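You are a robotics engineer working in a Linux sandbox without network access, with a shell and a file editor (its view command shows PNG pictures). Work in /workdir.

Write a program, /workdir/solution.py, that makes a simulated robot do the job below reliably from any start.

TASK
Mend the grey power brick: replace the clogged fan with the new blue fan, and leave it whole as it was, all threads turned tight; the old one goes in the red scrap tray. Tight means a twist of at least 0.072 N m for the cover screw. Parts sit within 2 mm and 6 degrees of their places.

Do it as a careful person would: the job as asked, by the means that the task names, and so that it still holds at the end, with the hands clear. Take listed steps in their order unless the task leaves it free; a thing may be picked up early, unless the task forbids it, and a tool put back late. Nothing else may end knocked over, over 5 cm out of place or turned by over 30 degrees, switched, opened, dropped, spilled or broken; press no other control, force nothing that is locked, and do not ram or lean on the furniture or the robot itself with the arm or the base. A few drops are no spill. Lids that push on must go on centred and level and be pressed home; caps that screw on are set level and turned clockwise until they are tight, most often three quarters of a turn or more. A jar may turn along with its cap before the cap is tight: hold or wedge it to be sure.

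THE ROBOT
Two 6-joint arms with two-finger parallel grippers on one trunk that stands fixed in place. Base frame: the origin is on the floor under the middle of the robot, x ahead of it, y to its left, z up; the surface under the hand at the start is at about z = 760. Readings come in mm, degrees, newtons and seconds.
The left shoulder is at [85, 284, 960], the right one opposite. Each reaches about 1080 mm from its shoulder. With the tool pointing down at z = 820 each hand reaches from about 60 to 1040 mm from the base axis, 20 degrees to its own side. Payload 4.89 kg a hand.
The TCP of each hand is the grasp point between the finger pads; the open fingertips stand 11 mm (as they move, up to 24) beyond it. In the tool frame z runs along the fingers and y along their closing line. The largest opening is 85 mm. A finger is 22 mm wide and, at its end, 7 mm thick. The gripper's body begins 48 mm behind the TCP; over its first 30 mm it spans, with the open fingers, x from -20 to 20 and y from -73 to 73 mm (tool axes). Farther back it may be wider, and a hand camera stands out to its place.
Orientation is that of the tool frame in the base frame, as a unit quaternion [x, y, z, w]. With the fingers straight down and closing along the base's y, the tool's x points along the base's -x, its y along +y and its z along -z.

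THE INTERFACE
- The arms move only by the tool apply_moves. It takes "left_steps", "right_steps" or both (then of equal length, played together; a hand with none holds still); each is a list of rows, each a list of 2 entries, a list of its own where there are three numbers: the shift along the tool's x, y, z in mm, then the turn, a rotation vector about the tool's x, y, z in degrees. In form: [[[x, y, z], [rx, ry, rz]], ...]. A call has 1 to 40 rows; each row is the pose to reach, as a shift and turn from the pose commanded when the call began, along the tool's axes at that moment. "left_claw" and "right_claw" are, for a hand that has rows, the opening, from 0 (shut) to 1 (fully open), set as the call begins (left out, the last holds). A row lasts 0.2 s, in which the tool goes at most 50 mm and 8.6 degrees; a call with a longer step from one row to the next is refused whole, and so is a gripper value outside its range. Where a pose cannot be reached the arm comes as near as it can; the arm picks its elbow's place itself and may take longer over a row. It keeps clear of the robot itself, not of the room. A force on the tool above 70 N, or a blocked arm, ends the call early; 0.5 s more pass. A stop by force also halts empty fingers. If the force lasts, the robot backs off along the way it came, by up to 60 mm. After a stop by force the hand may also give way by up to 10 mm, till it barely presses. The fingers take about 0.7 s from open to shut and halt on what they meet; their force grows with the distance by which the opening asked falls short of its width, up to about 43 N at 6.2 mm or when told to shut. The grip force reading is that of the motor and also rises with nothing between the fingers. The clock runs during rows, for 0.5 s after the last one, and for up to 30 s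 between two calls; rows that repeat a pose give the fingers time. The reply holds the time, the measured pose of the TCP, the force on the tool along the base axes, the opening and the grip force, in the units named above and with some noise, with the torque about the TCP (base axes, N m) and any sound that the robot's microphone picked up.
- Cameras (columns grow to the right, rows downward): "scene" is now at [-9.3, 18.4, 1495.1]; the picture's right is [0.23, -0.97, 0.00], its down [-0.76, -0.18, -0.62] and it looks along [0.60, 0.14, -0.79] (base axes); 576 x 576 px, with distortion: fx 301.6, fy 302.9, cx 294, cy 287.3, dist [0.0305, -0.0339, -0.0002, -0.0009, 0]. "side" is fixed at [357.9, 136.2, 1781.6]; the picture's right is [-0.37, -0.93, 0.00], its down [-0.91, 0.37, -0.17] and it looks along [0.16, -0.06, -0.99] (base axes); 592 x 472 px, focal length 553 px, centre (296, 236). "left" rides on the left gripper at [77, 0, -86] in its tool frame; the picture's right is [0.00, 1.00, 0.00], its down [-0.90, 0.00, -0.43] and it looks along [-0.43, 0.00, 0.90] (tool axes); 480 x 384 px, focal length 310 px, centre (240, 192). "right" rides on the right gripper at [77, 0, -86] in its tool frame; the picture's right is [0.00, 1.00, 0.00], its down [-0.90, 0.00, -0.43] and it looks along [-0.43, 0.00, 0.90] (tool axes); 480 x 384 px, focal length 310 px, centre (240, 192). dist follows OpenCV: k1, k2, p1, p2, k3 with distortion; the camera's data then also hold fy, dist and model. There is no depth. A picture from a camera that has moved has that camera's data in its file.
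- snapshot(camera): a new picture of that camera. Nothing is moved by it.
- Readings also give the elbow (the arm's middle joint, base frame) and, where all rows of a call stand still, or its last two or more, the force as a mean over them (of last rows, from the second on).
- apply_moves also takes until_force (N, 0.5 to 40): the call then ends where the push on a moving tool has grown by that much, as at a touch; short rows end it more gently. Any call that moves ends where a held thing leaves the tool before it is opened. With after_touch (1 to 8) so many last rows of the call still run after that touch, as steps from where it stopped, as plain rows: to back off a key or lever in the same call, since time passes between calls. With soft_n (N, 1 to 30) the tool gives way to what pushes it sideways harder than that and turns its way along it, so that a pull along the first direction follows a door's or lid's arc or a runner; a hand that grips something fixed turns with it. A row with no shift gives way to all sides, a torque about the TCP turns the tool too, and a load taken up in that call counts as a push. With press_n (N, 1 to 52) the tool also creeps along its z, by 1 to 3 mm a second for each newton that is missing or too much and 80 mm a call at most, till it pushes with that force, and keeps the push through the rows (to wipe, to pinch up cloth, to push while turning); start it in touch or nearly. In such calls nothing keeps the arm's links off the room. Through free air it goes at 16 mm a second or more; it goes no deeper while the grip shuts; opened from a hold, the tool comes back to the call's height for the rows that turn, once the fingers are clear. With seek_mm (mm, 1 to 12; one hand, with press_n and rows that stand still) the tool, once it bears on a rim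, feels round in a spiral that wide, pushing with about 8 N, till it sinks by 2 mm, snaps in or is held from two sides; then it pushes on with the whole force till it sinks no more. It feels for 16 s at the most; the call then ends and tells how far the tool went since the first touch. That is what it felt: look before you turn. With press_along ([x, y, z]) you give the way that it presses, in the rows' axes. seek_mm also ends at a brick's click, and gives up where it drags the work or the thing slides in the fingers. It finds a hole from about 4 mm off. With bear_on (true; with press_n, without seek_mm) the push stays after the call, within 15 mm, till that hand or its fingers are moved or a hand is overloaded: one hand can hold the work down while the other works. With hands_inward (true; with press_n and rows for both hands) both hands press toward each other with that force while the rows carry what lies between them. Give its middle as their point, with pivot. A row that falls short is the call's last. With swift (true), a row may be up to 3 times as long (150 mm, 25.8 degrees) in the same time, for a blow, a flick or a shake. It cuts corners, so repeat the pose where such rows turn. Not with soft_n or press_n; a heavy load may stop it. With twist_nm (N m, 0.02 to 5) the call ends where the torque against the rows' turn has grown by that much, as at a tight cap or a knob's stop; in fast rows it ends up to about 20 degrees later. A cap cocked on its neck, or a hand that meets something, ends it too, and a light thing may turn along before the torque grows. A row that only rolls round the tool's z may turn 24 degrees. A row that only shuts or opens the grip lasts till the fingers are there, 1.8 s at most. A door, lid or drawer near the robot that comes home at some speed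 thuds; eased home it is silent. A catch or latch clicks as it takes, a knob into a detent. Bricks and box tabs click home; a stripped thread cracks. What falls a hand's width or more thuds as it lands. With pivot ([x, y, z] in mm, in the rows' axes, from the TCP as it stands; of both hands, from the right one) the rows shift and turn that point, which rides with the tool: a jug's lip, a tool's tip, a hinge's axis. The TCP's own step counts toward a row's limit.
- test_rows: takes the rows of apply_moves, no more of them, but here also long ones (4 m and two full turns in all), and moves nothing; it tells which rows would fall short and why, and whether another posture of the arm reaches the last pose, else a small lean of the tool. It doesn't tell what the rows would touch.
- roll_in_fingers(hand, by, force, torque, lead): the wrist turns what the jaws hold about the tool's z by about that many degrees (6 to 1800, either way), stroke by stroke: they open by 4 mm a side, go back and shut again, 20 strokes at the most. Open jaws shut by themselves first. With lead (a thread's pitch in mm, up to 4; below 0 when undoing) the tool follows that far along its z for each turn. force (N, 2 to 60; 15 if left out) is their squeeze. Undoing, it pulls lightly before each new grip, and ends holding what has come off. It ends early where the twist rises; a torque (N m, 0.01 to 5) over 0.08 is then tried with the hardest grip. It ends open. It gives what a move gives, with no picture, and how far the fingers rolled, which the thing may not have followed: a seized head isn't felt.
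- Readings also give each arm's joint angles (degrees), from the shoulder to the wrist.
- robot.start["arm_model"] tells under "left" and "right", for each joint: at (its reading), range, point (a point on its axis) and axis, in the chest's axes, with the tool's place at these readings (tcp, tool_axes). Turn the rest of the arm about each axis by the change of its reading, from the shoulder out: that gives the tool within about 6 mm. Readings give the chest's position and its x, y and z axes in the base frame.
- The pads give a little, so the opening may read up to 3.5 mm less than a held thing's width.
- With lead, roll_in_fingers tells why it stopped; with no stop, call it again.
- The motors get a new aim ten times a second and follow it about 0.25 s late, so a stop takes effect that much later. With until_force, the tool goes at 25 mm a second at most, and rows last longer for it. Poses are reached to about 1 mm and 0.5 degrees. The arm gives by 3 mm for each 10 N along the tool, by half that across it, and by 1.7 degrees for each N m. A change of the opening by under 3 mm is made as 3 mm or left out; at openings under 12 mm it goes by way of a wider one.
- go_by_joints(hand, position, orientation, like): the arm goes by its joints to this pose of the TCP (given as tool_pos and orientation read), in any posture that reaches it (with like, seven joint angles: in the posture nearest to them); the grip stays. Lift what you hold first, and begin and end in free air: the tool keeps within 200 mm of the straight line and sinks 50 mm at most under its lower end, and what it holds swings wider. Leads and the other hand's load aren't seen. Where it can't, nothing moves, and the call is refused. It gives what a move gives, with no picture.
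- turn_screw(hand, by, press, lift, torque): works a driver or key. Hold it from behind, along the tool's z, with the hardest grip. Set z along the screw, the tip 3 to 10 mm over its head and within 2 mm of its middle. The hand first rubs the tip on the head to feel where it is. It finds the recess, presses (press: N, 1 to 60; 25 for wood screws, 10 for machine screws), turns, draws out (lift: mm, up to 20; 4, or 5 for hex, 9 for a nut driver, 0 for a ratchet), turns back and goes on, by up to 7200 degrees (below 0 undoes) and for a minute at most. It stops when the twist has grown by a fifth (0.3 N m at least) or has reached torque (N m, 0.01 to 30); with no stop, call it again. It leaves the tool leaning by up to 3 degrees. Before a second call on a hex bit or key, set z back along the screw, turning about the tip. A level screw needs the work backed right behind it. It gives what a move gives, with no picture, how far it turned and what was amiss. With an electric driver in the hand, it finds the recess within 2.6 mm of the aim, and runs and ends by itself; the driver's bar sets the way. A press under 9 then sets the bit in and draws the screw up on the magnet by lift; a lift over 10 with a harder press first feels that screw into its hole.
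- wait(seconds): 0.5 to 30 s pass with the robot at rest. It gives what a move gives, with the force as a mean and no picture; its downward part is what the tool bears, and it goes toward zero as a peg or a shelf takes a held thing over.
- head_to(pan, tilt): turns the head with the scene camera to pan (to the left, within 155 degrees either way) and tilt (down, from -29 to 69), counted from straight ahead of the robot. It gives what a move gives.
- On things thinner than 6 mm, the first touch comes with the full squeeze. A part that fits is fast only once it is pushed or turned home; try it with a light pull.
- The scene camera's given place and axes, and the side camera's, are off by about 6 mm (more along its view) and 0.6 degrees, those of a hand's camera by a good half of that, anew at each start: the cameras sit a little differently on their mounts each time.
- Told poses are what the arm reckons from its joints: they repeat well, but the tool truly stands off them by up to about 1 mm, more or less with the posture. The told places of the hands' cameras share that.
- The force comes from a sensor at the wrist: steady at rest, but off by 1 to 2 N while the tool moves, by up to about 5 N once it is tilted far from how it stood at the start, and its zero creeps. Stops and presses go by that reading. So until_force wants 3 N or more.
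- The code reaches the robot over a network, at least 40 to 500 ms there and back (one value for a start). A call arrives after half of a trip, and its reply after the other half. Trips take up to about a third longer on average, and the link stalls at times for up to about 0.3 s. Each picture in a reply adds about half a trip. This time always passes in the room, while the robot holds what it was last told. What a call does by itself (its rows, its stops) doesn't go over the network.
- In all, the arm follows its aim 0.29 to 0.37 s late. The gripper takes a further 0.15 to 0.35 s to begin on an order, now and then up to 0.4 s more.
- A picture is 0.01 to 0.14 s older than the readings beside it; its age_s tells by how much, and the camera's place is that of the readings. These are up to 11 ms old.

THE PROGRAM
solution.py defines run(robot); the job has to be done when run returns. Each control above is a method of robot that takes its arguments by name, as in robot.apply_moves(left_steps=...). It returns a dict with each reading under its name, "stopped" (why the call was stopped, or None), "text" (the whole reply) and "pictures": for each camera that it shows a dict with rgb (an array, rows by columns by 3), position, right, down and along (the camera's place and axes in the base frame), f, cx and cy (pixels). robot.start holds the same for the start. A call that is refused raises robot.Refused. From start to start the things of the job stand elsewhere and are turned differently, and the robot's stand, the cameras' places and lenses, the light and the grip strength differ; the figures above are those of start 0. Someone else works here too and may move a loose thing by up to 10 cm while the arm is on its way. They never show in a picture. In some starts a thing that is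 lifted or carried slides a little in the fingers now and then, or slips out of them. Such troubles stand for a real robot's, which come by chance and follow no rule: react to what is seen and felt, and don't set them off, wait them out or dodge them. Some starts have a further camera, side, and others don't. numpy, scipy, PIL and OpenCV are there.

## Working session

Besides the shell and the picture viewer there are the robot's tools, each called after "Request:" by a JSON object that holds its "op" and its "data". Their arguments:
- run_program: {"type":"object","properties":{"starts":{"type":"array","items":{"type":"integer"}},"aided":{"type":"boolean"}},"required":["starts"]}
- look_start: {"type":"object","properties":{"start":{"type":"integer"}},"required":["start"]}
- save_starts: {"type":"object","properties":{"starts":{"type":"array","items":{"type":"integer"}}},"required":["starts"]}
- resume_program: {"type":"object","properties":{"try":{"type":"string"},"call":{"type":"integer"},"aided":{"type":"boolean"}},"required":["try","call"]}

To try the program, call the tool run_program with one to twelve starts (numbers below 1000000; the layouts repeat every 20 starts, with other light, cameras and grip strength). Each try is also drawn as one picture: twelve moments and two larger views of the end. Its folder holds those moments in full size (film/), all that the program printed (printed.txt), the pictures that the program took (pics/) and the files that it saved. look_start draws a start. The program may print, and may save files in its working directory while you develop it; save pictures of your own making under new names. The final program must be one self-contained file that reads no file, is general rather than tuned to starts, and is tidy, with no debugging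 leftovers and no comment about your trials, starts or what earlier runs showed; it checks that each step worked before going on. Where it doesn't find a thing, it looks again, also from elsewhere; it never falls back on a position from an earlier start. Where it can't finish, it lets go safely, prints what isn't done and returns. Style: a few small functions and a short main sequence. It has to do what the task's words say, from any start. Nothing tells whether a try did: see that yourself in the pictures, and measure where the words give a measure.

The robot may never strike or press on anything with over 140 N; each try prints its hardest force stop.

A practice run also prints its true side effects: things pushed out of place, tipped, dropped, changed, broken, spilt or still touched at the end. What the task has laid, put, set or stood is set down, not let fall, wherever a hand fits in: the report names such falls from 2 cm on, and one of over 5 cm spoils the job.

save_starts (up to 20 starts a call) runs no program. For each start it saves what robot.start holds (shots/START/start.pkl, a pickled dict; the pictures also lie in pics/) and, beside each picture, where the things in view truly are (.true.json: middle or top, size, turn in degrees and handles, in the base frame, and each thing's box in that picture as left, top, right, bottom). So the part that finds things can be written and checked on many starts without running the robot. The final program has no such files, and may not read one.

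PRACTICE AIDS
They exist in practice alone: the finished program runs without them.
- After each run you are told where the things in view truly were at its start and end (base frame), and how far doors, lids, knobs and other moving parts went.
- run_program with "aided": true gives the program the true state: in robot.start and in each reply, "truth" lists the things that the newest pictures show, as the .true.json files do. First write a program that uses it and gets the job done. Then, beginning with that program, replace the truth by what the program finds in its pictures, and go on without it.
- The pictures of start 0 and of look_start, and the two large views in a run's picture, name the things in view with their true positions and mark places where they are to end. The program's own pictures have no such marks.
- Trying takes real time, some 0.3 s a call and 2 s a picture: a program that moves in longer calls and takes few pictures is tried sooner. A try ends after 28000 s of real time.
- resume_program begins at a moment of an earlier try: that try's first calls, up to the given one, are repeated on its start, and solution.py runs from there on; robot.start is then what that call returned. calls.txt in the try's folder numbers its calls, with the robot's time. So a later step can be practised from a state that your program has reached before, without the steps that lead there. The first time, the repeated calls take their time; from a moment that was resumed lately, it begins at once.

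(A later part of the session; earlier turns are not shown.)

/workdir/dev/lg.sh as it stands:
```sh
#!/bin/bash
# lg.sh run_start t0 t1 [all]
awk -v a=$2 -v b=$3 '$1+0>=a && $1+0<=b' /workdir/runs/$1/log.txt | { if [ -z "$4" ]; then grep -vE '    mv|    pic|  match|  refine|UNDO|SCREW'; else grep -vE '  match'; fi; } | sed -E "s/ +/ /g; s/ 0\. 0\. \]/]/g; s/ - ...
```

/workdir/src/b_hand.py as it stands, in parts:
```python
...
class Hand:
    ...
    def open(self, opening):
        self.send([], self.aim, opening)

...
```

Request:
{"op": "run_program", "data": {"starts": [0,1,2,3,5,7,9,10,13,15], "aided": true}}

```text
start 0: the program ran to its end; ended at 595 s after 275 calls; force stops 0; side effects: none; picture: runs/064_start0/film.png
truly, at the start (base frame, mm): grey power brick middle [759.0, 216.0, 777.0], turned -137.0 degrees; new blue fan middle [681.0, 106.0, 765.0], turned 23.0 degrees; brick cover middle [759.0, 216.0, 797.0], turned -137.0 degrees; cover screw middle [801.0, 282.0, 799.0], turned -137.0 degrees; cover screw middle [828.0, 253.0, 799.0], turned -137.0 degrees; cover screw middle [690.0, 178.0, 799.0], turned -137.0 degrees; cover screw middle [718.0, 149.0, 799.0], turned -137.0 degrees; scrap top [387.0, -52.0, 764.0], turned -138.0 degrees; laptop power button middle [726.0, -90.0, 769.0], slid to -0.0 (shut 0.0, open 2.0); red scrap tray middle [387.0, -52.0, 771.0], turned -138.0 degrees; cleaning cloth middle [553.0, -272.0, 761.0], its own corners [[540.0, -159.0, 761.0], [442.0, -281.0, 761.0], [563.0, -382.0, 761.0], [661.0, -259.0, 761.0]], 100% lying open; cross screwdriver middle [563.0, 175.0, 775.0], turned -149.0 degrees; laptop lid middle [878.0, -166.0, 881.0], turned to 108.1 degrees (shut 0.0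, open 125.0); pen middle [647.0, -364.0, 765.0], turned -127.0 degrees; stapler arm middle [749.0, -383.0, 801.0], turned to -0.0 degrees (shut 0.0, open 9.0); laptop middle [885.0, -21.0, 768.0], turned 177.0 degrees
truly, at the end (base frame, mm): grey power brick middle [759.0, 215.0, 777.0], turned -136.0 degrees; new blue fan middle [681.0, 106.0, 765.0], turned 23.0 degrees; brick cover middle [728.0, 328.0, 770.0], turned -136.0 degrees; air hood middle [740.0, 196.0, 800.0], turned -136.0 degrees; cover screw middle [659.0, 289.0, 773.0], turned 63.0 degrees; clogged fan middle [734.0, 191.0, 795.0], turned -136.0 degrees; scrap top [387.0, -52.0, 764.0], turned -138.0 degrees; cross screwdriver middle [563.0, 175.0, 775.0], turned -149.0 degrees; parts dish middle [902.0, 173.0, 770.0], turned -135.0 degrees; laptop middle [885.0, -21.0, 768.0], turned 177.0 degrees; laptop lid middle [878.0, -166.0, 881.0], turned to 108.1 degrees (shut 0.0, open 125.0); kitchen scale tare button middle [438.0, -756.0, 719.0], slid to -0.0 (shut 0.0, open 2.0); red scrap tray middle [387.0, -52.0, 771.0], turned -138.0 degrees
truly, parts that move: laptop power button slides from 0 (shut) to 2 (open) mm: -0 at the start, -0 to -0 on the way, -0 at the end; laptop lid turns from 0 (shut) to 125 (open) degrees: 108.1 at the start, 108.1 to 108.1 on the way, 108.1 at the end; stapler arm turns from 0 (shut) to 9 (open) degrees: -0 at the start, -0 to -0 on the way, -0 at the end; kitchen scale tare button slides from 0 (shut) to 2 (open) mm: -0 at the start, -0 to -0 on the way, -0 at the end; blower rotor turns from 0 (shut) to 360 (open) degrees: -0 at the start, -0 to -0 on the way, -0 at the end
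FAILED in open_up 592.0 Trouble('the fan hood could not be put in place')

start 1: the program ran to its end; ended at 729 s after 395 calls; force stops 0; side effects: none; picture: runs/064_start1/film.png
truly, at the start (base frame, mm): grey power brick middle [602.0, -94.0, 777.0], turned -134.0 degrees; new blue fan middle [758.0, 174.0, 765.0], turned -151.0 degrees; brick cover middle [602.0, -94.0, 797.0], turned -134.0 degrees; cover screw middle [535.0, -136.0, 799.0], turned -134.0 degrees; cover screw middle [564.0, -163.0, 799.0], turned -134.0 degrees; scrap top [452.0, -90.0, 764.0], turned -112.0 degrees; cross screwdriver middle [574.0, 78.0, 775.0], turned -133.0 degrees; cleaning cloth middle [623.0, -343.0, 761.0], its own corners [[611.0, -229.0, 761.0], [513.0, -352.0, 761.0], [634.0, -452.0, 761.0], [732.0, -330.0, 761.0]], 100% lying open; pen middle [718.0, -435.0, 765.0], turned -127.0 degrees; red scrap tray middle [452.0, -90.0, 771.0], turned -112.0 degrees; stapler arm middle [820.0, -454.0, 801.0], turned to -0.0 degrees (shut 0.0, open 9.0); stapler middle [820.0, -452.0, 776.0], turned -123.0 degrees; parts dish middle [972.0, 103.0, 770.0], turned -135.0 degrees
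truly, at the end (base frame, mm): grey power brick middle [583.0, -146.0, 777.0], turned -131.0 degrees; new blue fan middle [758.0, 174.0, 765.0], turned -151.0 degrees; brick cover middle [717.0, -157.0, 770.0], turned -103.0 degrees; air hood middle [539.0, -78.0, 765.0], turned -116.0 degrees; cover screw middle [716.0, -79.0, 773.0], turned 108.0 degrees; clogged fan middle [556.0, -173.0, 795.0], turned -121.0 degrees; scrap top [451.0, -90.0, 764.0], turned -111.0 degrees; red scrap tray middle [451.0, -90.0, 771.0], turned -111.0 degrees; cross screwdriver middle [574.0, 78.0, 775.0], turned -133.0 degrees; cleaning cloth middle [623.0, -343.0, 761.0], its own corners [[611.0, -229.0, 761.0], [513.0, -352.0, 761.0], [634.0, -452.0, 761.0], [732.0, -330.0, 761.0]], 100% lying open
truly, parts that move: stapler arm turns from 0 (shut) to 9 (open) degrees: -0 at the start, -0 to -0 on the way, -0 at the end; laptop lid turns from 0 (shut) to 125 (open) degrees: 108.1 at the start, 108.1 to 108.1 on the way, 108.1 at the end; laptop power button slides from 0 (shut) to 2 (open) mm: -0 at the start, -0 to -0 on the way, -0 at the end
FAILED in open_up 725.8 Trouble('the fan hood could not be put in place')

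start 2: the program ran to its end; ended at 922 s after 504 calls; force stops 0; side effects: none; picture: runs/064_start2/film.png
truly, at the start (base frame, mm): grey power brick middle [867.0, 87.0, 777.0], turned -92.0 degrees; new blue fan middle [773.0, -10.0, 765.0], turned -68.0 degrees; brick cover middle [867.0, 87.0, 797.0], turned -92.0 degrees; cover screw middle [850.0, 164.0, 799.0], turned -92.0 degrees; cover screw middle [890.0, 163.0, 799.0], turned -92.0 degrees; cover screw middle [844.0, 12.0, 799.0], turned -92.0 degrees; cover screw middle [884.0, 11.0, 799.0], turned -92.0 degrees; scrap top [772.0, -166.0, 764.0], turned -103.0 degrees; cross screwdriver middle [761.0, 152.0, 775.0], turned -79.0 degrees; red scrap tray middle [772.0, -166.0, 771.0], turned -103.0 degrees
truly, at the end (base frame, mm): grey power brick middle [722.0, 101.0, 777.0], turned -92.0 degrees; new blue fan middle [771.0, -166.0, 769.0], turned -12.0 degrees; brick cover middle [888.0, 546.0, 770.0], turned -2.0 degrees; air hood middle [721.0, 73.0, 799.0], turned -92.0 degrees; cover screw middle [811.0, 529.0, 773.0], turned 143.0 degrees; cover screw middle [812.0, 569.0, 773.0], turned 178.0 degrees; cover screw middle [963.0, 524.0, 773.0], turned 34.0 degrees; cover screw middle [964.0, 564.0, 773.0], turned -146.0 degrees; clogged fan middle [721.0, 66.0, 795.0], turned -92.0 degrees; scrap top [772.0, -166.0, 764.0], turned -103.0 degrees; red scrap tray middle [772.0, -166.0, 771.0], turned -103.0 degrees; cross screwdriver middle [788.0, 67.0, 775.0], turned 68.0 degrees; cleaning cloth middle [1083.0, -202.0, 761.0], its own corners [[994.0, -130.0, 761.0], [1011.0, -287.0, 761.0], [1168.0, -272.0, 761.0], [1151.0, -116.0, 761.0]], 100% lying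 open
truly, parts that move: laptop lid turns from 0 (shut) to 125 (open) degrees: 108.1 at the start, 108.1 to 108.1 on the way, 108.1 at the end; laptop power button slides from 0 (shut) to 2 (open) mm: -0 at the start, -0 to -0 on the way, -0 at the end; stapler arm turns from 0 (shut) to 9 (open) degrees: -0 at the start, -0 to -0 on the way, -0 at the end
FAILED in fit_new_fan 918.7 Trouble('the new fan could not be put in place')

start 3: the program ran to its end; ended at 757 s after 344 calls; force stops 0; side effects: none; picture: runs/064_start3/film.png
truly, at the start (base frame, mm): grey power brick middle [711.0, 136.0, 777.0], turned -106.0 degrees; new blue fan middle [575.0, -18.0, 765.0], turned -77.0 degrees; brick cover middle [711.0, 136.0, 797.0], turned -106.0 degrees; cover screw middle [714.0, 214.0, 799.0], turned -106.0 degrees; cover screw middle [752.0, 203.0, 799.0], turned -106.0 degrees; cover screw middle [671.0, 69.0, 799.0], turned -106.0 degrees; cover screw middle [709.0, 57.0, 799.0], turned -106.0 degrees; scrap top [406.0, -106.0, 764.0], turned 129.0 degrees; red scrap tray middle [406.0, -106.0, 771.0], turned 129.0 degrees; laptop power button middle [725.0, -161.0, 769.0], slid to -0.0 (shut 0.0, open 2.0); cleaning cloth middle [552.0, -343.0, 761.0], its own corners [[540.0, -229.0, 761.0], [442.0, -352.0, 761.0], [563.0, -453.0, 761.0], [661.0, -330.0, 761.0]], 100% lying open; laptop lid middle [878.0, -237.0, 881.0], turned to 108.1 degrees (shut 0.0, open 125.0); cross screwdriver middle [518.0, 129.0, 775.0], turned -135.0 degrees; pen middle [647.0, -435.0, 765.0], turned -127.0 degrees
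truly, at the end (base frame, mm): grey power brick middle [814.0, 248.0, 777.0], turned -80.0 degrees; new blue fan middle [820.0, 213.0, 795.0], turned -80.0 degrees; brick cover middle [814.0, 248.0, 797.0], turned -80.0 degrees; cover screw middle [781.0, 319.0, 802.0], turned 100.0 degrees; cover screw middle [821.0, 326.0, 802.0], turned 129.0 degrees; cover screw middle [808.0, 170.0, 802.0], turned 139.0 degrees; cover screw middle [847.0, 176.0, 802.0], turned 100.0 degrees; clogged fan middle [404.0, -105.0, 769.0], turned 39.0 degrees; scrap top [406.0, -106.0, 764.0], turned 129.0 degrees; parts dish middle [902.0, 103.0, 770.0], turned -135.0 degrees; yellow cloth middle [1014.0, 452.0, 774.0], its own corners [[1072.0, 494.0, 761.0], [989.0, 482.0, 761.0], [920.0, 364.0, 761.0], [1122.0, 442.0, 761.0]], 26% lying open; base cover middle [1147.0, 170.0, 800.0], turned -139.0 degrees; power brick middle [1143.0, 166.0, 780.0], turned -139.0 degrees; cross screwdriver middle [518.0, 129.0, 775.0], turned -135.0 degrees; laptop middle [885.0, -92.0, 768.0], turned 177.0 degrees
truly, parts that move: laptop power button slides from 0 (shut) to 2 (open) mm: -0 at the start, -0 to -0 on the way, -0 at the end; laptop lid turns from 0 (shut) to 125 (open) degrees: 108.1 at the start, 108.1 to 108.1 on the way, 108.1 at the end; blower rotor turns from 0 (shut) to 360 (open) degrees: -0 at the start, -0 to -0 on the way, -0 at the end; stapler arm turns from 0 (shut) to 9 (open) degrees: -0 at the start, -0 to -0 on the way, -0 at the end
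done 751.1 real 1019

start 5: the program ran to its end; ended at 758 s after 389 calls; force stops 0; side effects: none; picture: runs/064_start5/film.png
truly, at the start (base frame, mm): grey power brick middle [689.0, 75.0, 777.0], turned -146.0 degrees; new blue fan middle [450.0, 20.0, 765.0], turned -134.0 degrees; brick cover middle [689.0, 75.0, 797.0], turned -146.0 degrees; cover screw middle [741.0, 134.0, 799.0], turned -146.0 degrees; cover screw middle [763.0, 101.0, 799.0], turned -146.0 degrees; cover screw middle [615.0, 49.0, 799.0], turned -146.0 degrees; cover screw middle [637.0, 16.0, 799.0], turned -146.0 degrees; scrap top [395.0, -113.0, 764.0], turned -110.0 degrees; cross screwdriver middle [576.0, 91.0, 775.0], turned -138.0 degrees; red scrap tray middle [395.0, -113.0, 771.0], turned -110.0 degrees; cleaning cloth middle [552.0, -343.0, 761.0], its own corners [[540.0, -229.0, 761.0], [442.0, -352.0, 761.0], [563.0, -453.0, 761.0], [661.0, -330.0, 761.0]], 100% lying open; laptop lid middle [878.0, -237.0, 881.0], turned to 108.1 degrees (shut 0.0, open 125.0); pen middle [647.0, -435.0, 765.0], turned -127.0 degrees
truly, at the end (base frame, mm): grey power brick middle [690.0, 71.0, 777.0], turned -145.0 degrees; new blue fan middle [662.0, 51.0, 795.0], turned -144.0 degrees; brick cover middle [690.0, 71.0, 797.0], turned -145.0 degrees; cover screw middle [740.0, 131.0, 802.0], turned 26.0 degrees; cover screw middle [764.0, 99.0, 802.0], turned 48.0 degrees; cover screw middle [617.0, 43.0, 802.0], turned 36.0 degrees; cover screw middle [640.0, 11.0, 802.0], turned 39.0 degrees; clogged fan middle [396.0, -115.0, 769.0], turned 159.0 degrees; scrap top [395.0, -113.0, 764.0], turned -110.0 degrees; cross screwdriver middle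 [576.0, 91.0, 775.0], turned -138.0 degrees; laptop power button middle [725.0, -161.0, 769.0], slid to -0.0 (shut 0.0, open 2.0); parts dish middle [902.0, 103.0, 770.0], turned -135.0 degrees; laptop middle [885.0, -92.0, 768.0], turned 177.0 degrees; laptop lid middle [878.0, -237.0, 881.0], turned to 108.1 degrees (shut 0.0, open 125.0); kitchen scale tare button middle [438.0, -827.0, 719.0], slid to -0.0 (shut 0.0, open 2.0)
truly, parts that move: laptop lid turns from 0 (shut) to 125 (open) degrees: 108.1 at the start, 108.1 to 108.1 on the way, 108.1 at the end; kitchen scale tare button slides from 0 (shut) to 2 (open) mm: -0 at the start, -0 to -0 on the way, -0 at the end; laptop power button slides from 0 (shut) to 2 (open) mm: -0 at the start, -0 to -0 on the way, -0 at the end; stapler arm turns from 0 (shut) to 9 (open) degrees: -0 at the start, -0 to -0 on the way, -0 at the end; blower rotor turns from 0 (shut) to 360 (open) degrees: -0 at the start, -0 to -0 on the way, -0 at the end
done 754.0 real 1103

start 7: the program ran to its end; ended at 772 s after 373 calls; force stops 0; side effects: none; picture: runs/064_start7/film.png
truly, at the start (base frame, mm): grey power brick middle [705.0, 126.0, 777.0], turned -130.0 degrees; new blue fan middle [582.0, -4.0, 765.0], turned -5.0 degrees; brick cover middle [705.0, 126.0, 797.0], turned -130.0 degrees; cover screw middle [739.0, 197.0, 799.0], turned -130.0 degrees; cover screw middle [770.0, 171.0, 799.0], turned -130.0 degrees; cover screw middle [641.0, 81.0, 799.0], turned -130.0 degrees; cover screw middle [672.0, 55.0, 799.0], turned -130.0 degrees; scrap top [349.0, -82.0, 764.0], turned -137.0 degrees; cross screwdriver middle [577.0, 140.0, 775.0], turned -145.0 degrees; cleaning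 cloth middle [552.0, -343.0, 761.0], its own corners [[540.0, -229.0, 761.0], [442.0, -352.0, 761.0], [563.0, -453.0, 761.0], [661.0, -330.0, 761.0]], 100% lying open; red scrap tray middle [349.0, -82.0, 771.0], turned -137.0 degrees; laptop lid middle [878.0, -237.0, 881.0], turned to 108.1 degrees (shut 0.0, open 125.0); pen middle [647.0, -435.0, 765.0], turned -127.0 degrees
truly, at the end (base frame, mm): grey power brick middle [723.0, 121.0, 777.0], turned -130.0 degrees; new blue fan middle [700.0, 95.0, 795.0], turned -130.0 degrees; brick cover middle [723.0, 121.0, 797.0], turned -130.0 degrees; cover screw middle [756.0, 193.0, 802.0], turned -12.0 degrees; cover screw middle [787.0, 167.0, 802.0], turned 82.0 degrees; cover screw middle [659.0, 76.0, 802.0], turned 84.0 degrees; cover screw middle [690.0, 50.0, 802.0], turned 79.0 degrees; clogged fan middle [349.0, -81.0, 769.0], turned 135.0 degrees; scrap top [349.0, -82.0, 764.0], turned -137.0 degrees; parts dish middle [902.0, 103.0, 770.0], turned -135.0 degrees; cross screwdriver middle [577.0, 140.0, 775.0], turned -145.0 degrees; laptop middle [885.0, -92.0, 768.0], turned 177.0 degrees; laptop lid middle [878.0, -237.0, 881.0], turned to 108.1 degrees (shut 0.0, open 125.0); kitchen scale tare button middle [438.0, -827.0, 719.0], slid to -0.0 (shut 0.0, open 2.0)
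truly, parts that move: laptop lid turns from 0 (shut) to 125 (open) degrees: 108.1 at the start, 108.1 to 108.1 on the way, 108.1 at the end; kitchen scale tare button slides from 0 (shut) to 2 (open) mm: -0 at the start, -0 to -0 on the way, -0 at the end; laptop power button slides from 0 (shut) to 2 (open) mm: -0 at the start, -0 to -0 on the way, -0 at the end; blower rotor turns from 0 (shut) to 360 (open) degrees: -0 at the start, -0 to -0 on the way, -0 at the end
done 767.5 real 1099

start 9: the program ran to its end; ended at 1113 s after 555 calls; force stops 0; side effects: none; picture: runs/064_start9/film.png
truly, at the start (base frame, mm): grey power brick middle [634.0, 10.0, 777.0], turned -141.0 degrees; new blue fan middle [456.0, -27.0, 765.0], turned -103.0 degrees; brick cover middle [634.0, 10.0, 797.0], turned -141.0 degrees; cover screw middle [681.0, 73.0, 799.0], turned -141.0 degrees; cover screw middle [706.0, 42.0, 799.0], turned -141.0 degrees; scrap top [404.0, -150.0, 764.0], turned -101.0 degrees; cleaning cloth middle [553.0, -343.0, 761.0], its own corners [[540.0, -229.0, 761.0], [442.0, -352.0, 761.0], [563.0, -452.0, 761.0], [661.0, -330.0, 761.0]], 100% lying open; laptop lid middle [878.0, -237.0, 881.0], turned to 108.1 degrees (shut 0.0, open 125.0); pen middle [647.0, -435.0, 765.0], turned -127.0 degrees; stapler arm middle [749.0, -454.0, 801.0], turned to -0.0 degrees (shut 0.0, open 9.0); laptop power button middle [726.0, -161.0, 769.0], slid to -0.0 (shut 0.0, open 2.0); stapler middle [750.0, -452.0, 776.0], turned -123.0 degrees; red scrap tray middle [404.0, -150.0, 771.0], turned -101.0 degrees; cross screwdriver middle [593.0, 139.0, 775.0], turned -104.0 degrees; laptop middle [885.0, -92.0, 768.0], turned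 177.0 degrees
truly, at the end (base frame, mm): grey power brick middle [632.0, 7.0, 777.0], turned -140.0 degrees; new blue fan middle [606.0, -16.0, 795.0], turned -140.0 degrees; brick cover middle [671.0, 84.0, 782.0], turned -163.0 degrees; air hood middle [611.0, -11.0, 799.0], turned -140.0 degrees; cover screw middle [738.0, 125.0, 772.0], turned -16.0 degrees; cover screw middle [748.0, 92.0, 794.0], turned 49.0 degrees; clogged fan middle [405.0, -149.0, 769.0], turned 168.0 degrees; scrap top [404.0, -150.0, 764.0], turned -101.0 degrees; cleaning cloth middle [553.0, -343.0, 761.0], its own corners [[540.0, -229.0, 761.0], [442.0, -352.0, 761.0], [563.0, -452.0, 761.0], [661.0, -330.0, 761.0]], 100% lying open; red scrap tray middle [404.0, -150.0, 771.0], turned -101.0 degrees; pen middle [647.0, -435.0, 765.0], turned -127.0 degrees; stapler arm middle [749.0, -454.0, 801.0], turned to -0.0 degrees (shut 0.0, open 9.0); laptop lid middle [878.0, -237.0, 881.0], turned to 108.1 degrees (shut 0.0, open 125.0); stapler middle [750.0, -452.0, 776.0], turned -123.0 degrees
truly, parts that move: laptop lid turns from 0 (shut) to 125 (open) degrees: 108.1 at the start, 108.1 to 108.1 on the way, 108.1 at the end; stapler arm turns from 0 (shut) to 9 (open) degrees: -0 at the start, -0 to -0 on the way, -0 at the end; laptop power button slides from 0 (shut) to 2 (open) mm: -0 at the start, -0 to -0 on the way, -0 at the end; blower rotor turns from 0 (shut) to 360 (open) degrees: -0 at the start, -0 to -0 on the way, -0 at the end; kitchen scale tare button slides from 0 (shut) to 2 (open) mm: -0 at the start, -0 to -0 on the way, -0 at the end
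FAILED in close_up 1108.9 Trouble('the cover is not to be seen')

start 10: the program ran to its end; ended at 575 s after 309 calls; force stops 0; side effects: none; picture: runs/064_start10/film.png
truly, at the start (base frame, mm): grey power brick middle [669.0, 68.0, 777.0], turned -150.0 degrees; new blue fan middle [777.0, 274.0, 765.0], turned -29.0 degrees; brick cover middle [669.0, 68.0, 797.0], turned -150.0 degrees; cover screw middle [725.0, 123.0, 799.0], turned -150.0 degrees; cover screw middle [745.0, 88.0, 799.0], turned -150.0 degrees; cover screw middle [593.0, 47.0, 799.0], turned -150.0 degrees; cover screw middle [614.0, 12.0, 799.0], turned -150.0 degrees; scrap top [399.0, -59.0, 764.0], turned -104.0 degrees; cleaning cloth middle [588.0, -308.0, 761.0], its own corners [[576.0, -194.0, 761.0], [477.0, -317.0, 761.0], [598.0, -417.0, 761.0], [697.0, -294.0, 761.0]], 100% lying open; laptop power button middle [761.0, -126.0, 769.0], slid to -0.0 (shut 0.0, open 2.0); laptop lid middle [913.0, -202.0, 881.0], turned to 108.1 degrees (shut 0.0, open 125.0); cross screwdriver middle [542.0, 89.0, 775.0], turned -139.0 degrees; pen middle [682.0, -399.0, 765.0], turned -127.0 degrees; stapler arm middle [784.0, -418.0, 801.0], turned to -0.0 degrees (shut 0.0, open 9.0); stapler middle [785.0, -417.0, 776.0], turned -123.0 degrees; red scrap tray middle [399.0, -59.0, 771.0], turned -104.0 degrees
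truly, at the end (base frame, mm): grey power brick middle [671.0, 64.0, 777.0], turned -150.0 degrees; new blue fan middle [641.0, 47.0, 795.0], turned -150.0 degrees; brick cover middle [671.0, 64.0, 797.0], turned -151.0 degrees; cover screw middle [727.0, 119.0, 802.0], turned 79.0 degrees; cover screw middle [747.0, 85.0, 802.0], turned 63.0 degrees; cover screw middle [595.0, 44.0, 802.0], turned 160.0 degrees; cover screw middle [615.0, 9.0, 802.0], turned 34.0 degrees; clogged fan middle [396.0, -59.0, 769.0], turned -16.0 degrees; scrap top [399.0, -59.0, 764.0], turned -104.0 degrees; cross screwdriver middle [542.0, 89.0, 775.0], turned -139.0 degrees; laptop power button middle [761.0, -126.0, 769.0], slid to -0.0 (shut 0.0, open 2.0); laptop lid middle [913.0, -202.0, 881.0], turned to 108.1 degrees (shut 0.0, open 125.0); laptop middle [921.0, -56.0, 768.0], turned 177.0 degrees; parts dish middle [937.0, 138.0, 770.0], turned -135.0 degrees; red scrap tray middle [399.0, -59.0, 771.0], turned -104.0 degrees; kitchen scale tare button middle [473.0, -791.0, 719.0], slid to -0.0 (shut 0.0, open 2.0)
truly, parts that move: laptop power button slides from 0 (shut) to 2 (open) mm: -0 at the start, -0 to -0 on the way, -0 at the end; laptop lid turns from 0 (shut) to 125 (open) degrees: 108.1 at the start, 108.1 to 108.1 on the way, 108.1 at the end; stapler arm turns from 0 (shut) to 9 (open) degrees: -0 at the start, -0 to -0 on the way, -0 at the end; kitchen scale tare button slides from 0 (shut) to 2 (open) mm: -0 at the start, -0 to -0 on the way, -0 at the end
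done 571.5 real 803

start 13: the program ran to its end; ended at 555 s after 287 calls; force stops 0; side effects: none; picture: runs/064_start13/film.png
truly, at the start (base frame, mm): grey power brick middle [850.0, 194.0, 777.0], turned -100.0 degrees; new blue fan middle [879.0, -49.0, 765.0], turned 88.0 degrees; brick cover middle [850.0, 194.0, 797.0], turned -100.0 degrees; cover screw middle [883.0, 265.0, 799.0], turned -100.0 degrees; scrap top [790.0, -270.0, 764.0], turned -96.0 degrees; yellow cloth middle [847.0, 586.0, 774.0], its own corners [[859.0, 657.0, 761.0], [808.0, 590.0, 761.0], [843.0, 458.0, 761.0], [931.0, 655.0, 761.0]], 26% lying open; cross screwdriver middle [783.0, -57.0, 775.0], turned -110.0 degrees; red scrap tray middle [790.0, -270.0, 771.0], turned -96.0 degrees
truly, at the end (base frame, mm): grey power brick middle [747.0, 74.0, 777.0], turned -98.0 degrees; new blue fan middle [879.0, -49.0, 765.0], turned 88.0 degrees; brick cover middle [698.0, -91.0, 770.0], turned -99.0 degrees; air hood middle [743.0, 47.0, 799.0], turned -98.0 degrees; cover screw middle [691.0, -13.0, 773.0], turned 81.0 degrees; cover screw middle [731.0, -20.0, 773.0], turned 81.0 degrees; clogged fan middle [742.0, 39.0, 795.0], turned -98.0 degrees; scrap top [790.0, -270.0, 764.0], turned -96.0 degrees; cross screwdriver middle [783.0, -57.0, 775.0], turned -110.0 degrees; red scrap tray middle [790.0, -270.0, 771.0], turned -96.0 degrees; parts dish middle [1015.0, 260.0, 770.0], turned -90.0 degrees
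truly, parts that move: laptop lid turns from 0 (shut) to 125 (open) degrees: 108.1 at the start, 108.1 to 108.1 on the way, 108.1 at the end; blower rotor turns from 0 (shut) to 360 (open) degrees: -0 at the start, -0 to -0 on the way, -0 at the end
FAILED in scrap_old_fan 552.2 Trouble('the clogged fan could not be put in place')

start 15: the program ran to its end; ended at 473 s after 249 calls; force stops 0; side effects: none; picture: runs/064_start15/film.png
truly, at the start (base frame, mm): grey power brick middle [624.0, 100.0, 777.0], turned -140.0 degrees; new blue fan middle [454.0, 133.0, 765.0], turned -141.0 degrees; brick cover middle [624.0, 100.0, 797.0], turned -140.0 degrees; cover screw middle [669.0, 164.0, 799.0], turned -140.0 degrees; cover screw middle [695.0, 134.0, 799.0], turned -140.0 degrees; cover screw middle [553.0, 67.0, 799.0], turned -140.0 degrees; cover screw middle [578.0, 36.0, 799.0], turned -140.0 degrees; scrap top [379.0, 28.0, 764.0], turned -143.0 degrees; cleaning cloth middle [588.0, -237.0, 761.0], its own corners [[576.0, -123.0, 761.0], [477.0, -246.0, 761.0], [598.0, -346.0, 761.0], [697.0, -224.0, 761.0]], 100% lying open; laptop power button middle [761.0, -55.0, 769.0], slid to -0.0 (shut 0.0, open 2.0); cross screwdriver middle [607.0, 219.0, 775.0], turned -148.0 degrees; laptop lid middle [913.0, -131.0, 881.0], turned to 108.1 degrees (shut 0.0, open 125.0); pen middle [682.0, -329.0, 765.0], turned -127.0 degrees; stapler arm middle [784.0, -348.0, 801.0], turned to -0.0 degrees (shut 0.0, open 9.0); stapler middle [785.0, -346.0, 776.0], turned -123.0 degrees; red scrap tray middle [379.0, 28.0, 771.0], turned -143.0 degrees
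truly, at the end (base frame, mm): grey power brick middle [400.0, -1.0, 777.0], turned 126.0 degrees; new blue fan middle [454.0, 133.0, 765.0], turned -141.0 degrees; brick cover middle [682.0, -55.0, 770.0], turned -80.0 degrees; air hood middle [758.0, 214.0, 765.0], turned -140.0 degrees; cover screw middle [650.0, 17.0, 773.0], turned 136.0 degrees; cover screw middle [689.0, 23.0, 773.0], turned 109.0 degrees; cover screw middle [675.0, -133.0, 773.0], turned -135.0 degrees; cover screw middle [715.0, -127.0, 773.0], turned 136.0 degrees; clogged fan middle [592.0, -52.0, 765.0], turned -140.0 degrees; scrap top [303.0, -9.0, 764.0], turned -144.0 degrees; stapler arm middle [784.0, -348.0, 801.0], turned to -0.0 degrees (shut 0.0, open 9.0); pen middle [682.0, -329.0, 765.0], turned -127.0 degrees; stapler middle [785.0, -346.0, 776.0], turned -123.0 degrees; laptop lid middle [913.0, -131.0, 881.0], turned to 108.1 degrees (shut 0.0, open 125.0); cleaning cloth middle [588.0, -237.0, 761.0], its own corners [[576.0, -123.0, 761.0], [477.0, -246.0, 761.0], [598.0, -346.0, 761.0], [697.0, -224.0, 761.0]], 100% lying open; laptop power button middle [761.0, -55.0, 769.0], slid to -0.0 (shut 0.0, open 2.0)
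truly, parts that move: laptop power button slides from 0 (shut) to 2 (open) mm: -0 at the start, -0 to -0 on the way, -0 at the end; laptop lid turns from 0 (shut) to 125 (open) degrees: 108.1 at the start, 108.1 to 108.1 on the way, 108.1 at the end; stapler arm turns from 0 (shut) to 9 (open) degrees: -0 at the start, -0 to -0 on the way, -0 at the end; kitchen scale tare button slides from 0 (shut) to 2 (open) mm: -0 at the start, -0 to -0 on the way, -0 at the end
FAILED in scrap_old_fan 471.4 Trouble('the scrap tray is not to be seen')
```

```bash
cd /workdir && for s in 0 1 2 3 5 7 9 10 13 15; do echo "== $s: $(grep -E 'FORCED|TRANSFERRED' runs/064_start$s/log.txt | sed -E 's/ +/ /g; s/#[0-9]+ //; s/\.[0-9] FORCED/ F/; s/^ ?[0-9.]+ TRANSFERRED [a-z ]+/ok/; s/\.//g' | tr '\n' ';')"; done
```

```text
== 0: ok23; 335 F fan hood at [36 -0 56] 0;
== 1:  403 F cover at [-0 -0 68] 0;ok203; 534 F fan hood at [36 -1 56] 0;
== 2: ok24; 355 F fan hood at [36 0 45] 0; 358 F still held;ok57; 494 F clogged fan at [265 58 58] 80;ok186;
== 3:  343 F cover at [-0 -0 51] 0; 346 F still held;ok36;ok64;ok40; 499 F new fan at [ 128 -141 58] 2;ok96; 580 F fan hood at [-11 -92 17] 0;ok82; 675 F cover at [ 172 -117 68] -13;ok106;
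== 5:  316 F cover at [ 0 0 65] 0;ok122; 466 F fan hood at [122 111 65] 0;ok70; 515 F clogged fan at [36 0 50] 0;ok61; 577 F new fan at [226 -99 59] 10;ok78; 648 F fan hood at [122 109 47] 0;ok62; 710 F cover at [-141 -81 49] -31;ok60;
== 7:  327 F cover at [-0 -0 65] 0;ok128; 471 F fan hood at [36 0 53] 0;ok103;ok37; 599 F new fan at [186 -28 29] 124;ok80; 675 F fan hood at [-165 36 37] -30;ok77;ok33;
== 9:  331 F cover at [ 0 -0 69] 0;ok129;ok53;ok36; 554 F new fan at [157 -87 48] 37;ok62; 610 F fan hood at [ 67 113 27] 0;ok74; 695 F cover at [-25 -9 70] 0;
== 10: ok24;ok48; 381 F clogged fan at [94 -6 58] -10;ok57; 436 F new fan at [-195 -130 58] 121;ok75; 519 F fan hood at [35 0 45] 0; 521 F still held;ok44;ok38;
== 13: ok23; 332 F fan hood at [37 0 49] 0; 334 F still held;ok58;
== 15:  292 F cover at [22 52 69] 20;ok57;ok47; 398 F clogged fan at [36 0 43] 0; 400 F still held;
```

```bash
cd /workdir && t=$(grep 'FORCED clogged' runs/064_start15/log.txt | awk '{print int($1)}'); W=150 dev/lg.sh 064_start15 $((t-12)) $((t+60)) | grep -v "locate\|carry" | head -40
```

```text
 395.6 #196 grip (left clogged fan [595.71 76.36 799.82 220.89] 40.89) -> True
 398.4 #198 FORCED clogged fan at [36. 0. 43.] 0
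 400.5 #199 FORCED still held
 400.5 #199 take_out (clogged fan) -> left
 404.3 #201 feel_down (left 787.80) -> 29.10
 405.4 #202 put_in_tray (left) -> False
 405.4 #202 free_spot (clogged fan (left left)) -> [591.02 -52.02 769.82 220.89]
 412.3 #205 feel_down (left 783.80) {beyond: 15} -> 3.30
 414.4 #206 put_aside (left left) -> None
```

```bash
cd /workdir && W=190 dev/lg.sh 064_start15 390 415 all | grep -E " mv |FORCED" ; echo; t=$(grep 'FORCED fan hood' runs/064_start0/log.txt | awk '{print int($1)}'); W=170 dev/lg.sh 064_start0 $((t)) $((t+75)) | grep -v "carry" | head -24
```

```text
 390.3 #194 mv l 6 {swift: 1, claw: 0.635} [596.0, 76.2, 868.5] j7 61.3 F [0.4, -0.4, -1.4] Tz 0.02 op 54.4 gf 0.1 
 393.4 #195 mv l 12 {until_force: 8} [596.1, 76.1, 813.8] j7 61.3 F [0.3, 0.3, -0.8] Tz 0.04 op 54.4 gf 0.0 
 395.6 #196 mv l 1 {claw: 0.0} [596.1, 76.2, 813.8] j7 61.3 F [0.4, 0.2, -0.6] Tz 0.03 op 40.0 gf 28.7 
 396.7 #197 mv l 2 [595.9, 76.0, 816.6] j7 61.3 F [-0.3, -0.2, -0.4] Tz 0.02 op 40.0 gf 28.8 
 398.4 #198 mv l 3 {claw: 0.541} [596.0, 76.0, 816.6] j7 61.3 F [-0.4, -0.3, -0.4] Tz 0.03 op 46.0 gf 0.0 
 398.4 #198 FORCED clogged fan at [36. 0. 43.] 0
 400.5 #199 mv l 2 {claw: 0.0} [595.9, 76.0, 816.7] j7 61.3 F [-0.3, -0.2, -0.3] Tz 0.02 op 40.0 gf 28.3 
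 400.5 #199 FORCED still held
 403.2 #200 mv l 10 {swift: 1} [379.6, 28.3, 817.5] j7 -20.5 F [1.4, 0.6, -1.1] Tz 0.05 op 40.0 gf 28.7 
 404.3 #201 mv l 5 {until_force: 8} [379.3, 28.0, 816.9] j7 -20.5 F [0.7, 0.2, 0.1] Tz 0.04 op 40.0 gf 29.4 STOP 3  force on the tool changed by as much as was asked; the commanded pose now 
 405.4 #202 mv l 2 [378.5, 27.4, 832.0] j7 -20.2 F [-0.4, -0.2, -0.7] Tz 0.0 op 40.0 gf 28.9 
 408.2 #203 mv l 10 {swift: 1} [590.7, -52.6, 831.9] j7 71.5 F [0.2, 0.0, -0.3] Tz 0.03 op 40.0 gf 28.1 
 410.7 #204 mv l 9 {until_force: 8} [591.3, -52.8, 789.7] j7 71.4 F [0.2, -0.2, -1.0] Tz 0.02 op 40.0 gf 28.5 
 412.3 #205 mv l 21 {until_force: 4} [591.1, -52.8, 787.1] j7 71.4 F [-0.4, 0.3, 0.4] Tz 0.01 op 40.0 gf 28.5 STOP 5  force on the tool changed by as much as was asked; the commanded pose no
 414.4 #206 mv l 4 {claw: 0.635} [590.6, -52.6, 841.7] j7 71.5 F [-0.4, 0.0, -1.4] Tz -0.01 op 54.0 gf 0.0 

 335.2 #158 FORCED fan hood at [36. -0. 56.] 0
 339.7 #160 take_out (fan hood) RAISED Slipped(array([732.27, 189.03, 816.02, 223.72, 0. , 0. ]))
 358.4 #169 grip (left fan hood [682.73 116.31 785.66 284.22 10.22 9.62] -75.78) -> False
 365.9 #172 feel_down (left 809.54) -> -3.74
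 367.4 #173 drag_clear (left fan hood [682.73 116.31 785.66 284.22 10.22 9.62]) -> None
 367.4 #173 rescue (fan hood) -> None
 380.1 #179 grip (left fan hood [669.69 103.08 785.48 295.04 1.56 -7.41] -64.96) -> False
 387.5 #182 feel_down (left 809.35) -> -4.05
 389.1 #183 drag_clear (left fan hood [669.69 103.08 785.48 295.04 1.56 -7.41]) -> None
 389.1 #183 rescue (fan hood) -> None
 402.5 #189 grip (left fan hood [671.31 100.81 782.75 286.93 -7.72 -8.26] -73.07) -> False
```

```bash
cd /workdir && W=170 dev/lg.sh 064_start0 339 352 all | grep -E "pic|askew"; grep -m2 "match_askew" runs/064_start0/log.txt | cut -c1-200; echo; t=534; W=170 dev/lg.sh 064_start1 $((t)) $((t+110)) all| grep -E "pic|askew|grip |rescue|drag|put_|FORCED|take_out" | head -30; echo; W=170 dev/lg.sh 064_start9 694 790 all| grep -E "pic|askew|grip |rescue|drag|put_|FORCED|take_out|undo" | head -24
```

```text
 347.8 #165 pic left 201_left.png
 347.8 #165  match_askew (fan hood [732.27 189.03 768.42 223.72   0.     0.  ])  -> (0.57 [682.73 116.31 785.66 284.22  10.22   9.62])
 369.5 #175  match_askew (fan hood [611.09  95.18 768.42 284.22   0.     0.  ])  -> (0.54 [669.69 103.08 785.48 295.04   1.56  -7.41])

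 534.1 #284 FORCED fan hood at [36. -1. 56.] 0
 538.3 #286 take_out (fan hood) RAISED Slipped(array([ 573.2 , -128.03, 818.42, 226.96, 0. , 0. ]))
 546.8 #291 pic left 336_left.png
 554.0 #294 grip (left fan hood [ 566.92 -167.21 751.61 223.12 13.52 -8.33] 43.12) -> False
 567.9 #301 drag_clear (left fan hood [ 566.92 -167.21 751.61 223.12 13.52 -8.33]) -> None
 567.9 #301 rescue (fan hood) -> None
 569.8 #303 pic left 348_left.png
 581.3 #307 grip (left fan hood [ 534.11 -190.14 833.72 228.01 -4.58 0.99] -131.99) -> False
 590.5 #311 drag_clear (left fan hood [ 534.11 -190.14 833.72 228.01 -4.58 0.99]) -> None
 590.5 #311 rescue (fan hood) -> None
 592.6 #313 pic left 359_left.png
 592.6 #313 rescue (fan hood) -> None
 595.5 #315 pic left 361_left.png
 597.8 #317 pic left 363_left.png
 599.8 #319 pic left 365_left.png
 609.3 #323 drag_clear (left fan hood [535.46 -85.47 769.32 244.01]) -> None
 609.3 #323 pick_up (fan hood left [ 573.5 -128.43 805.42 226.97]) -> None
 611.4 #325 pic left 372_left.png
 614.0 #327 pic left 374_left.png
 616.0 #329 pic left 376_left.png
 625.7 #333 drag_clear (left fan hood [535.73 -85.53 769.32 243.89]) -> None
 625.7 #333 pick_up (fan hood left [ 573.5 -128.43 805.42 226.97]) -> None
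 627.9 #335 pic left 382_left.png
 630.4 #337 pic left 384_left.png
 632.4 #339 pic left 386_left.png
 642.0 #343 drag_clear (left fan hood [535.44 -85.46 769.32 243.81]) -> None
 642.0 #343 pick_up (fan hood left [ 573.5 -128.43 805.42 226.97]) -> None

 695.4 #332 FORCED cover at [-25. -9. 70.] 0
 697.9 #333 put_on_seat (left) RAISED Slipped(array([646.29, 29.37, 829.48, 219.76, 0. , 0. ]))
 701.4 #335 pic left 383_left.png
 701.4 #335 rescue (cover) -> None
 706.7 #337 pic left 385_left.png
 710.0 #339 pic left 387_left.png
 710.0 #340 pic left 388_left.png
 725.3 #344 drag_clear (left cover [635.19 57.33 780.52 391.06]) -> None
 725.3 #344 pick_up (cover left [632.78 6.94 807.52 220.]) -> None
 729.0 #346 pic left 395_left.png
 732.4 #348 pic left 397_left.png
 735.4 #350 pic left 399_left.png
 738.7 #352 pic left 401_left.png
 744.5 #354 pic left 403_left.png
 747.0 #356 pic left 405_left.png
 759.6 #362 pic right 411_right.png
 762.2 #364 pic right 413_right.png
 775.0 #371 pic left 421_left.png
 781.6 #373 pic left 423_left.png
 784.1 #375 pic left 425_left.png
```

```bash
cd /workdir && python - <<'E'
from PIL import Image
fs=['runs/064_start0/pics/201_left.png','runs/064_start1/pics/336_left.png','runs/064_start1/pics/372_left.png','runs/064_start9/pics/383_left.png']
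im=Image.new('RGB',(960,768))
for i,f in enumerate(fs): im.paste(Image.open(f).convert('RGB'),((i%2)*480,(i//2)*384))
im.save('dev/a.png')
E
grep -m1 "match_askew" runs/064_start1/log.txt | cut -c1-200;  grep "match_askew" runs/064_start9/log.txt | tail -2 | cut -c1-200
```

```text
 315.3 #161  match_askew (cover [600.27 -98.23 781.82 226.85   0.     0.  ])  -> (0.97 [600.05 -98.23 808.88 226.48  -0.09   0.4 ])
 615.7 #289  match_askew (fan hood [ 652.71 -122.34  768.02  220.04    0.      0.  ])  -> (0.75 [ 653.24 -121.25  764.31  221.25   -4.02   -0.75])
 701.4 #335  match_askew (cover [646.29  29.37 780.52 219.76   0.     0.  ])  -> (0.45 [639.82  62.41 769.84 211.01  -0.29   1.76])
```

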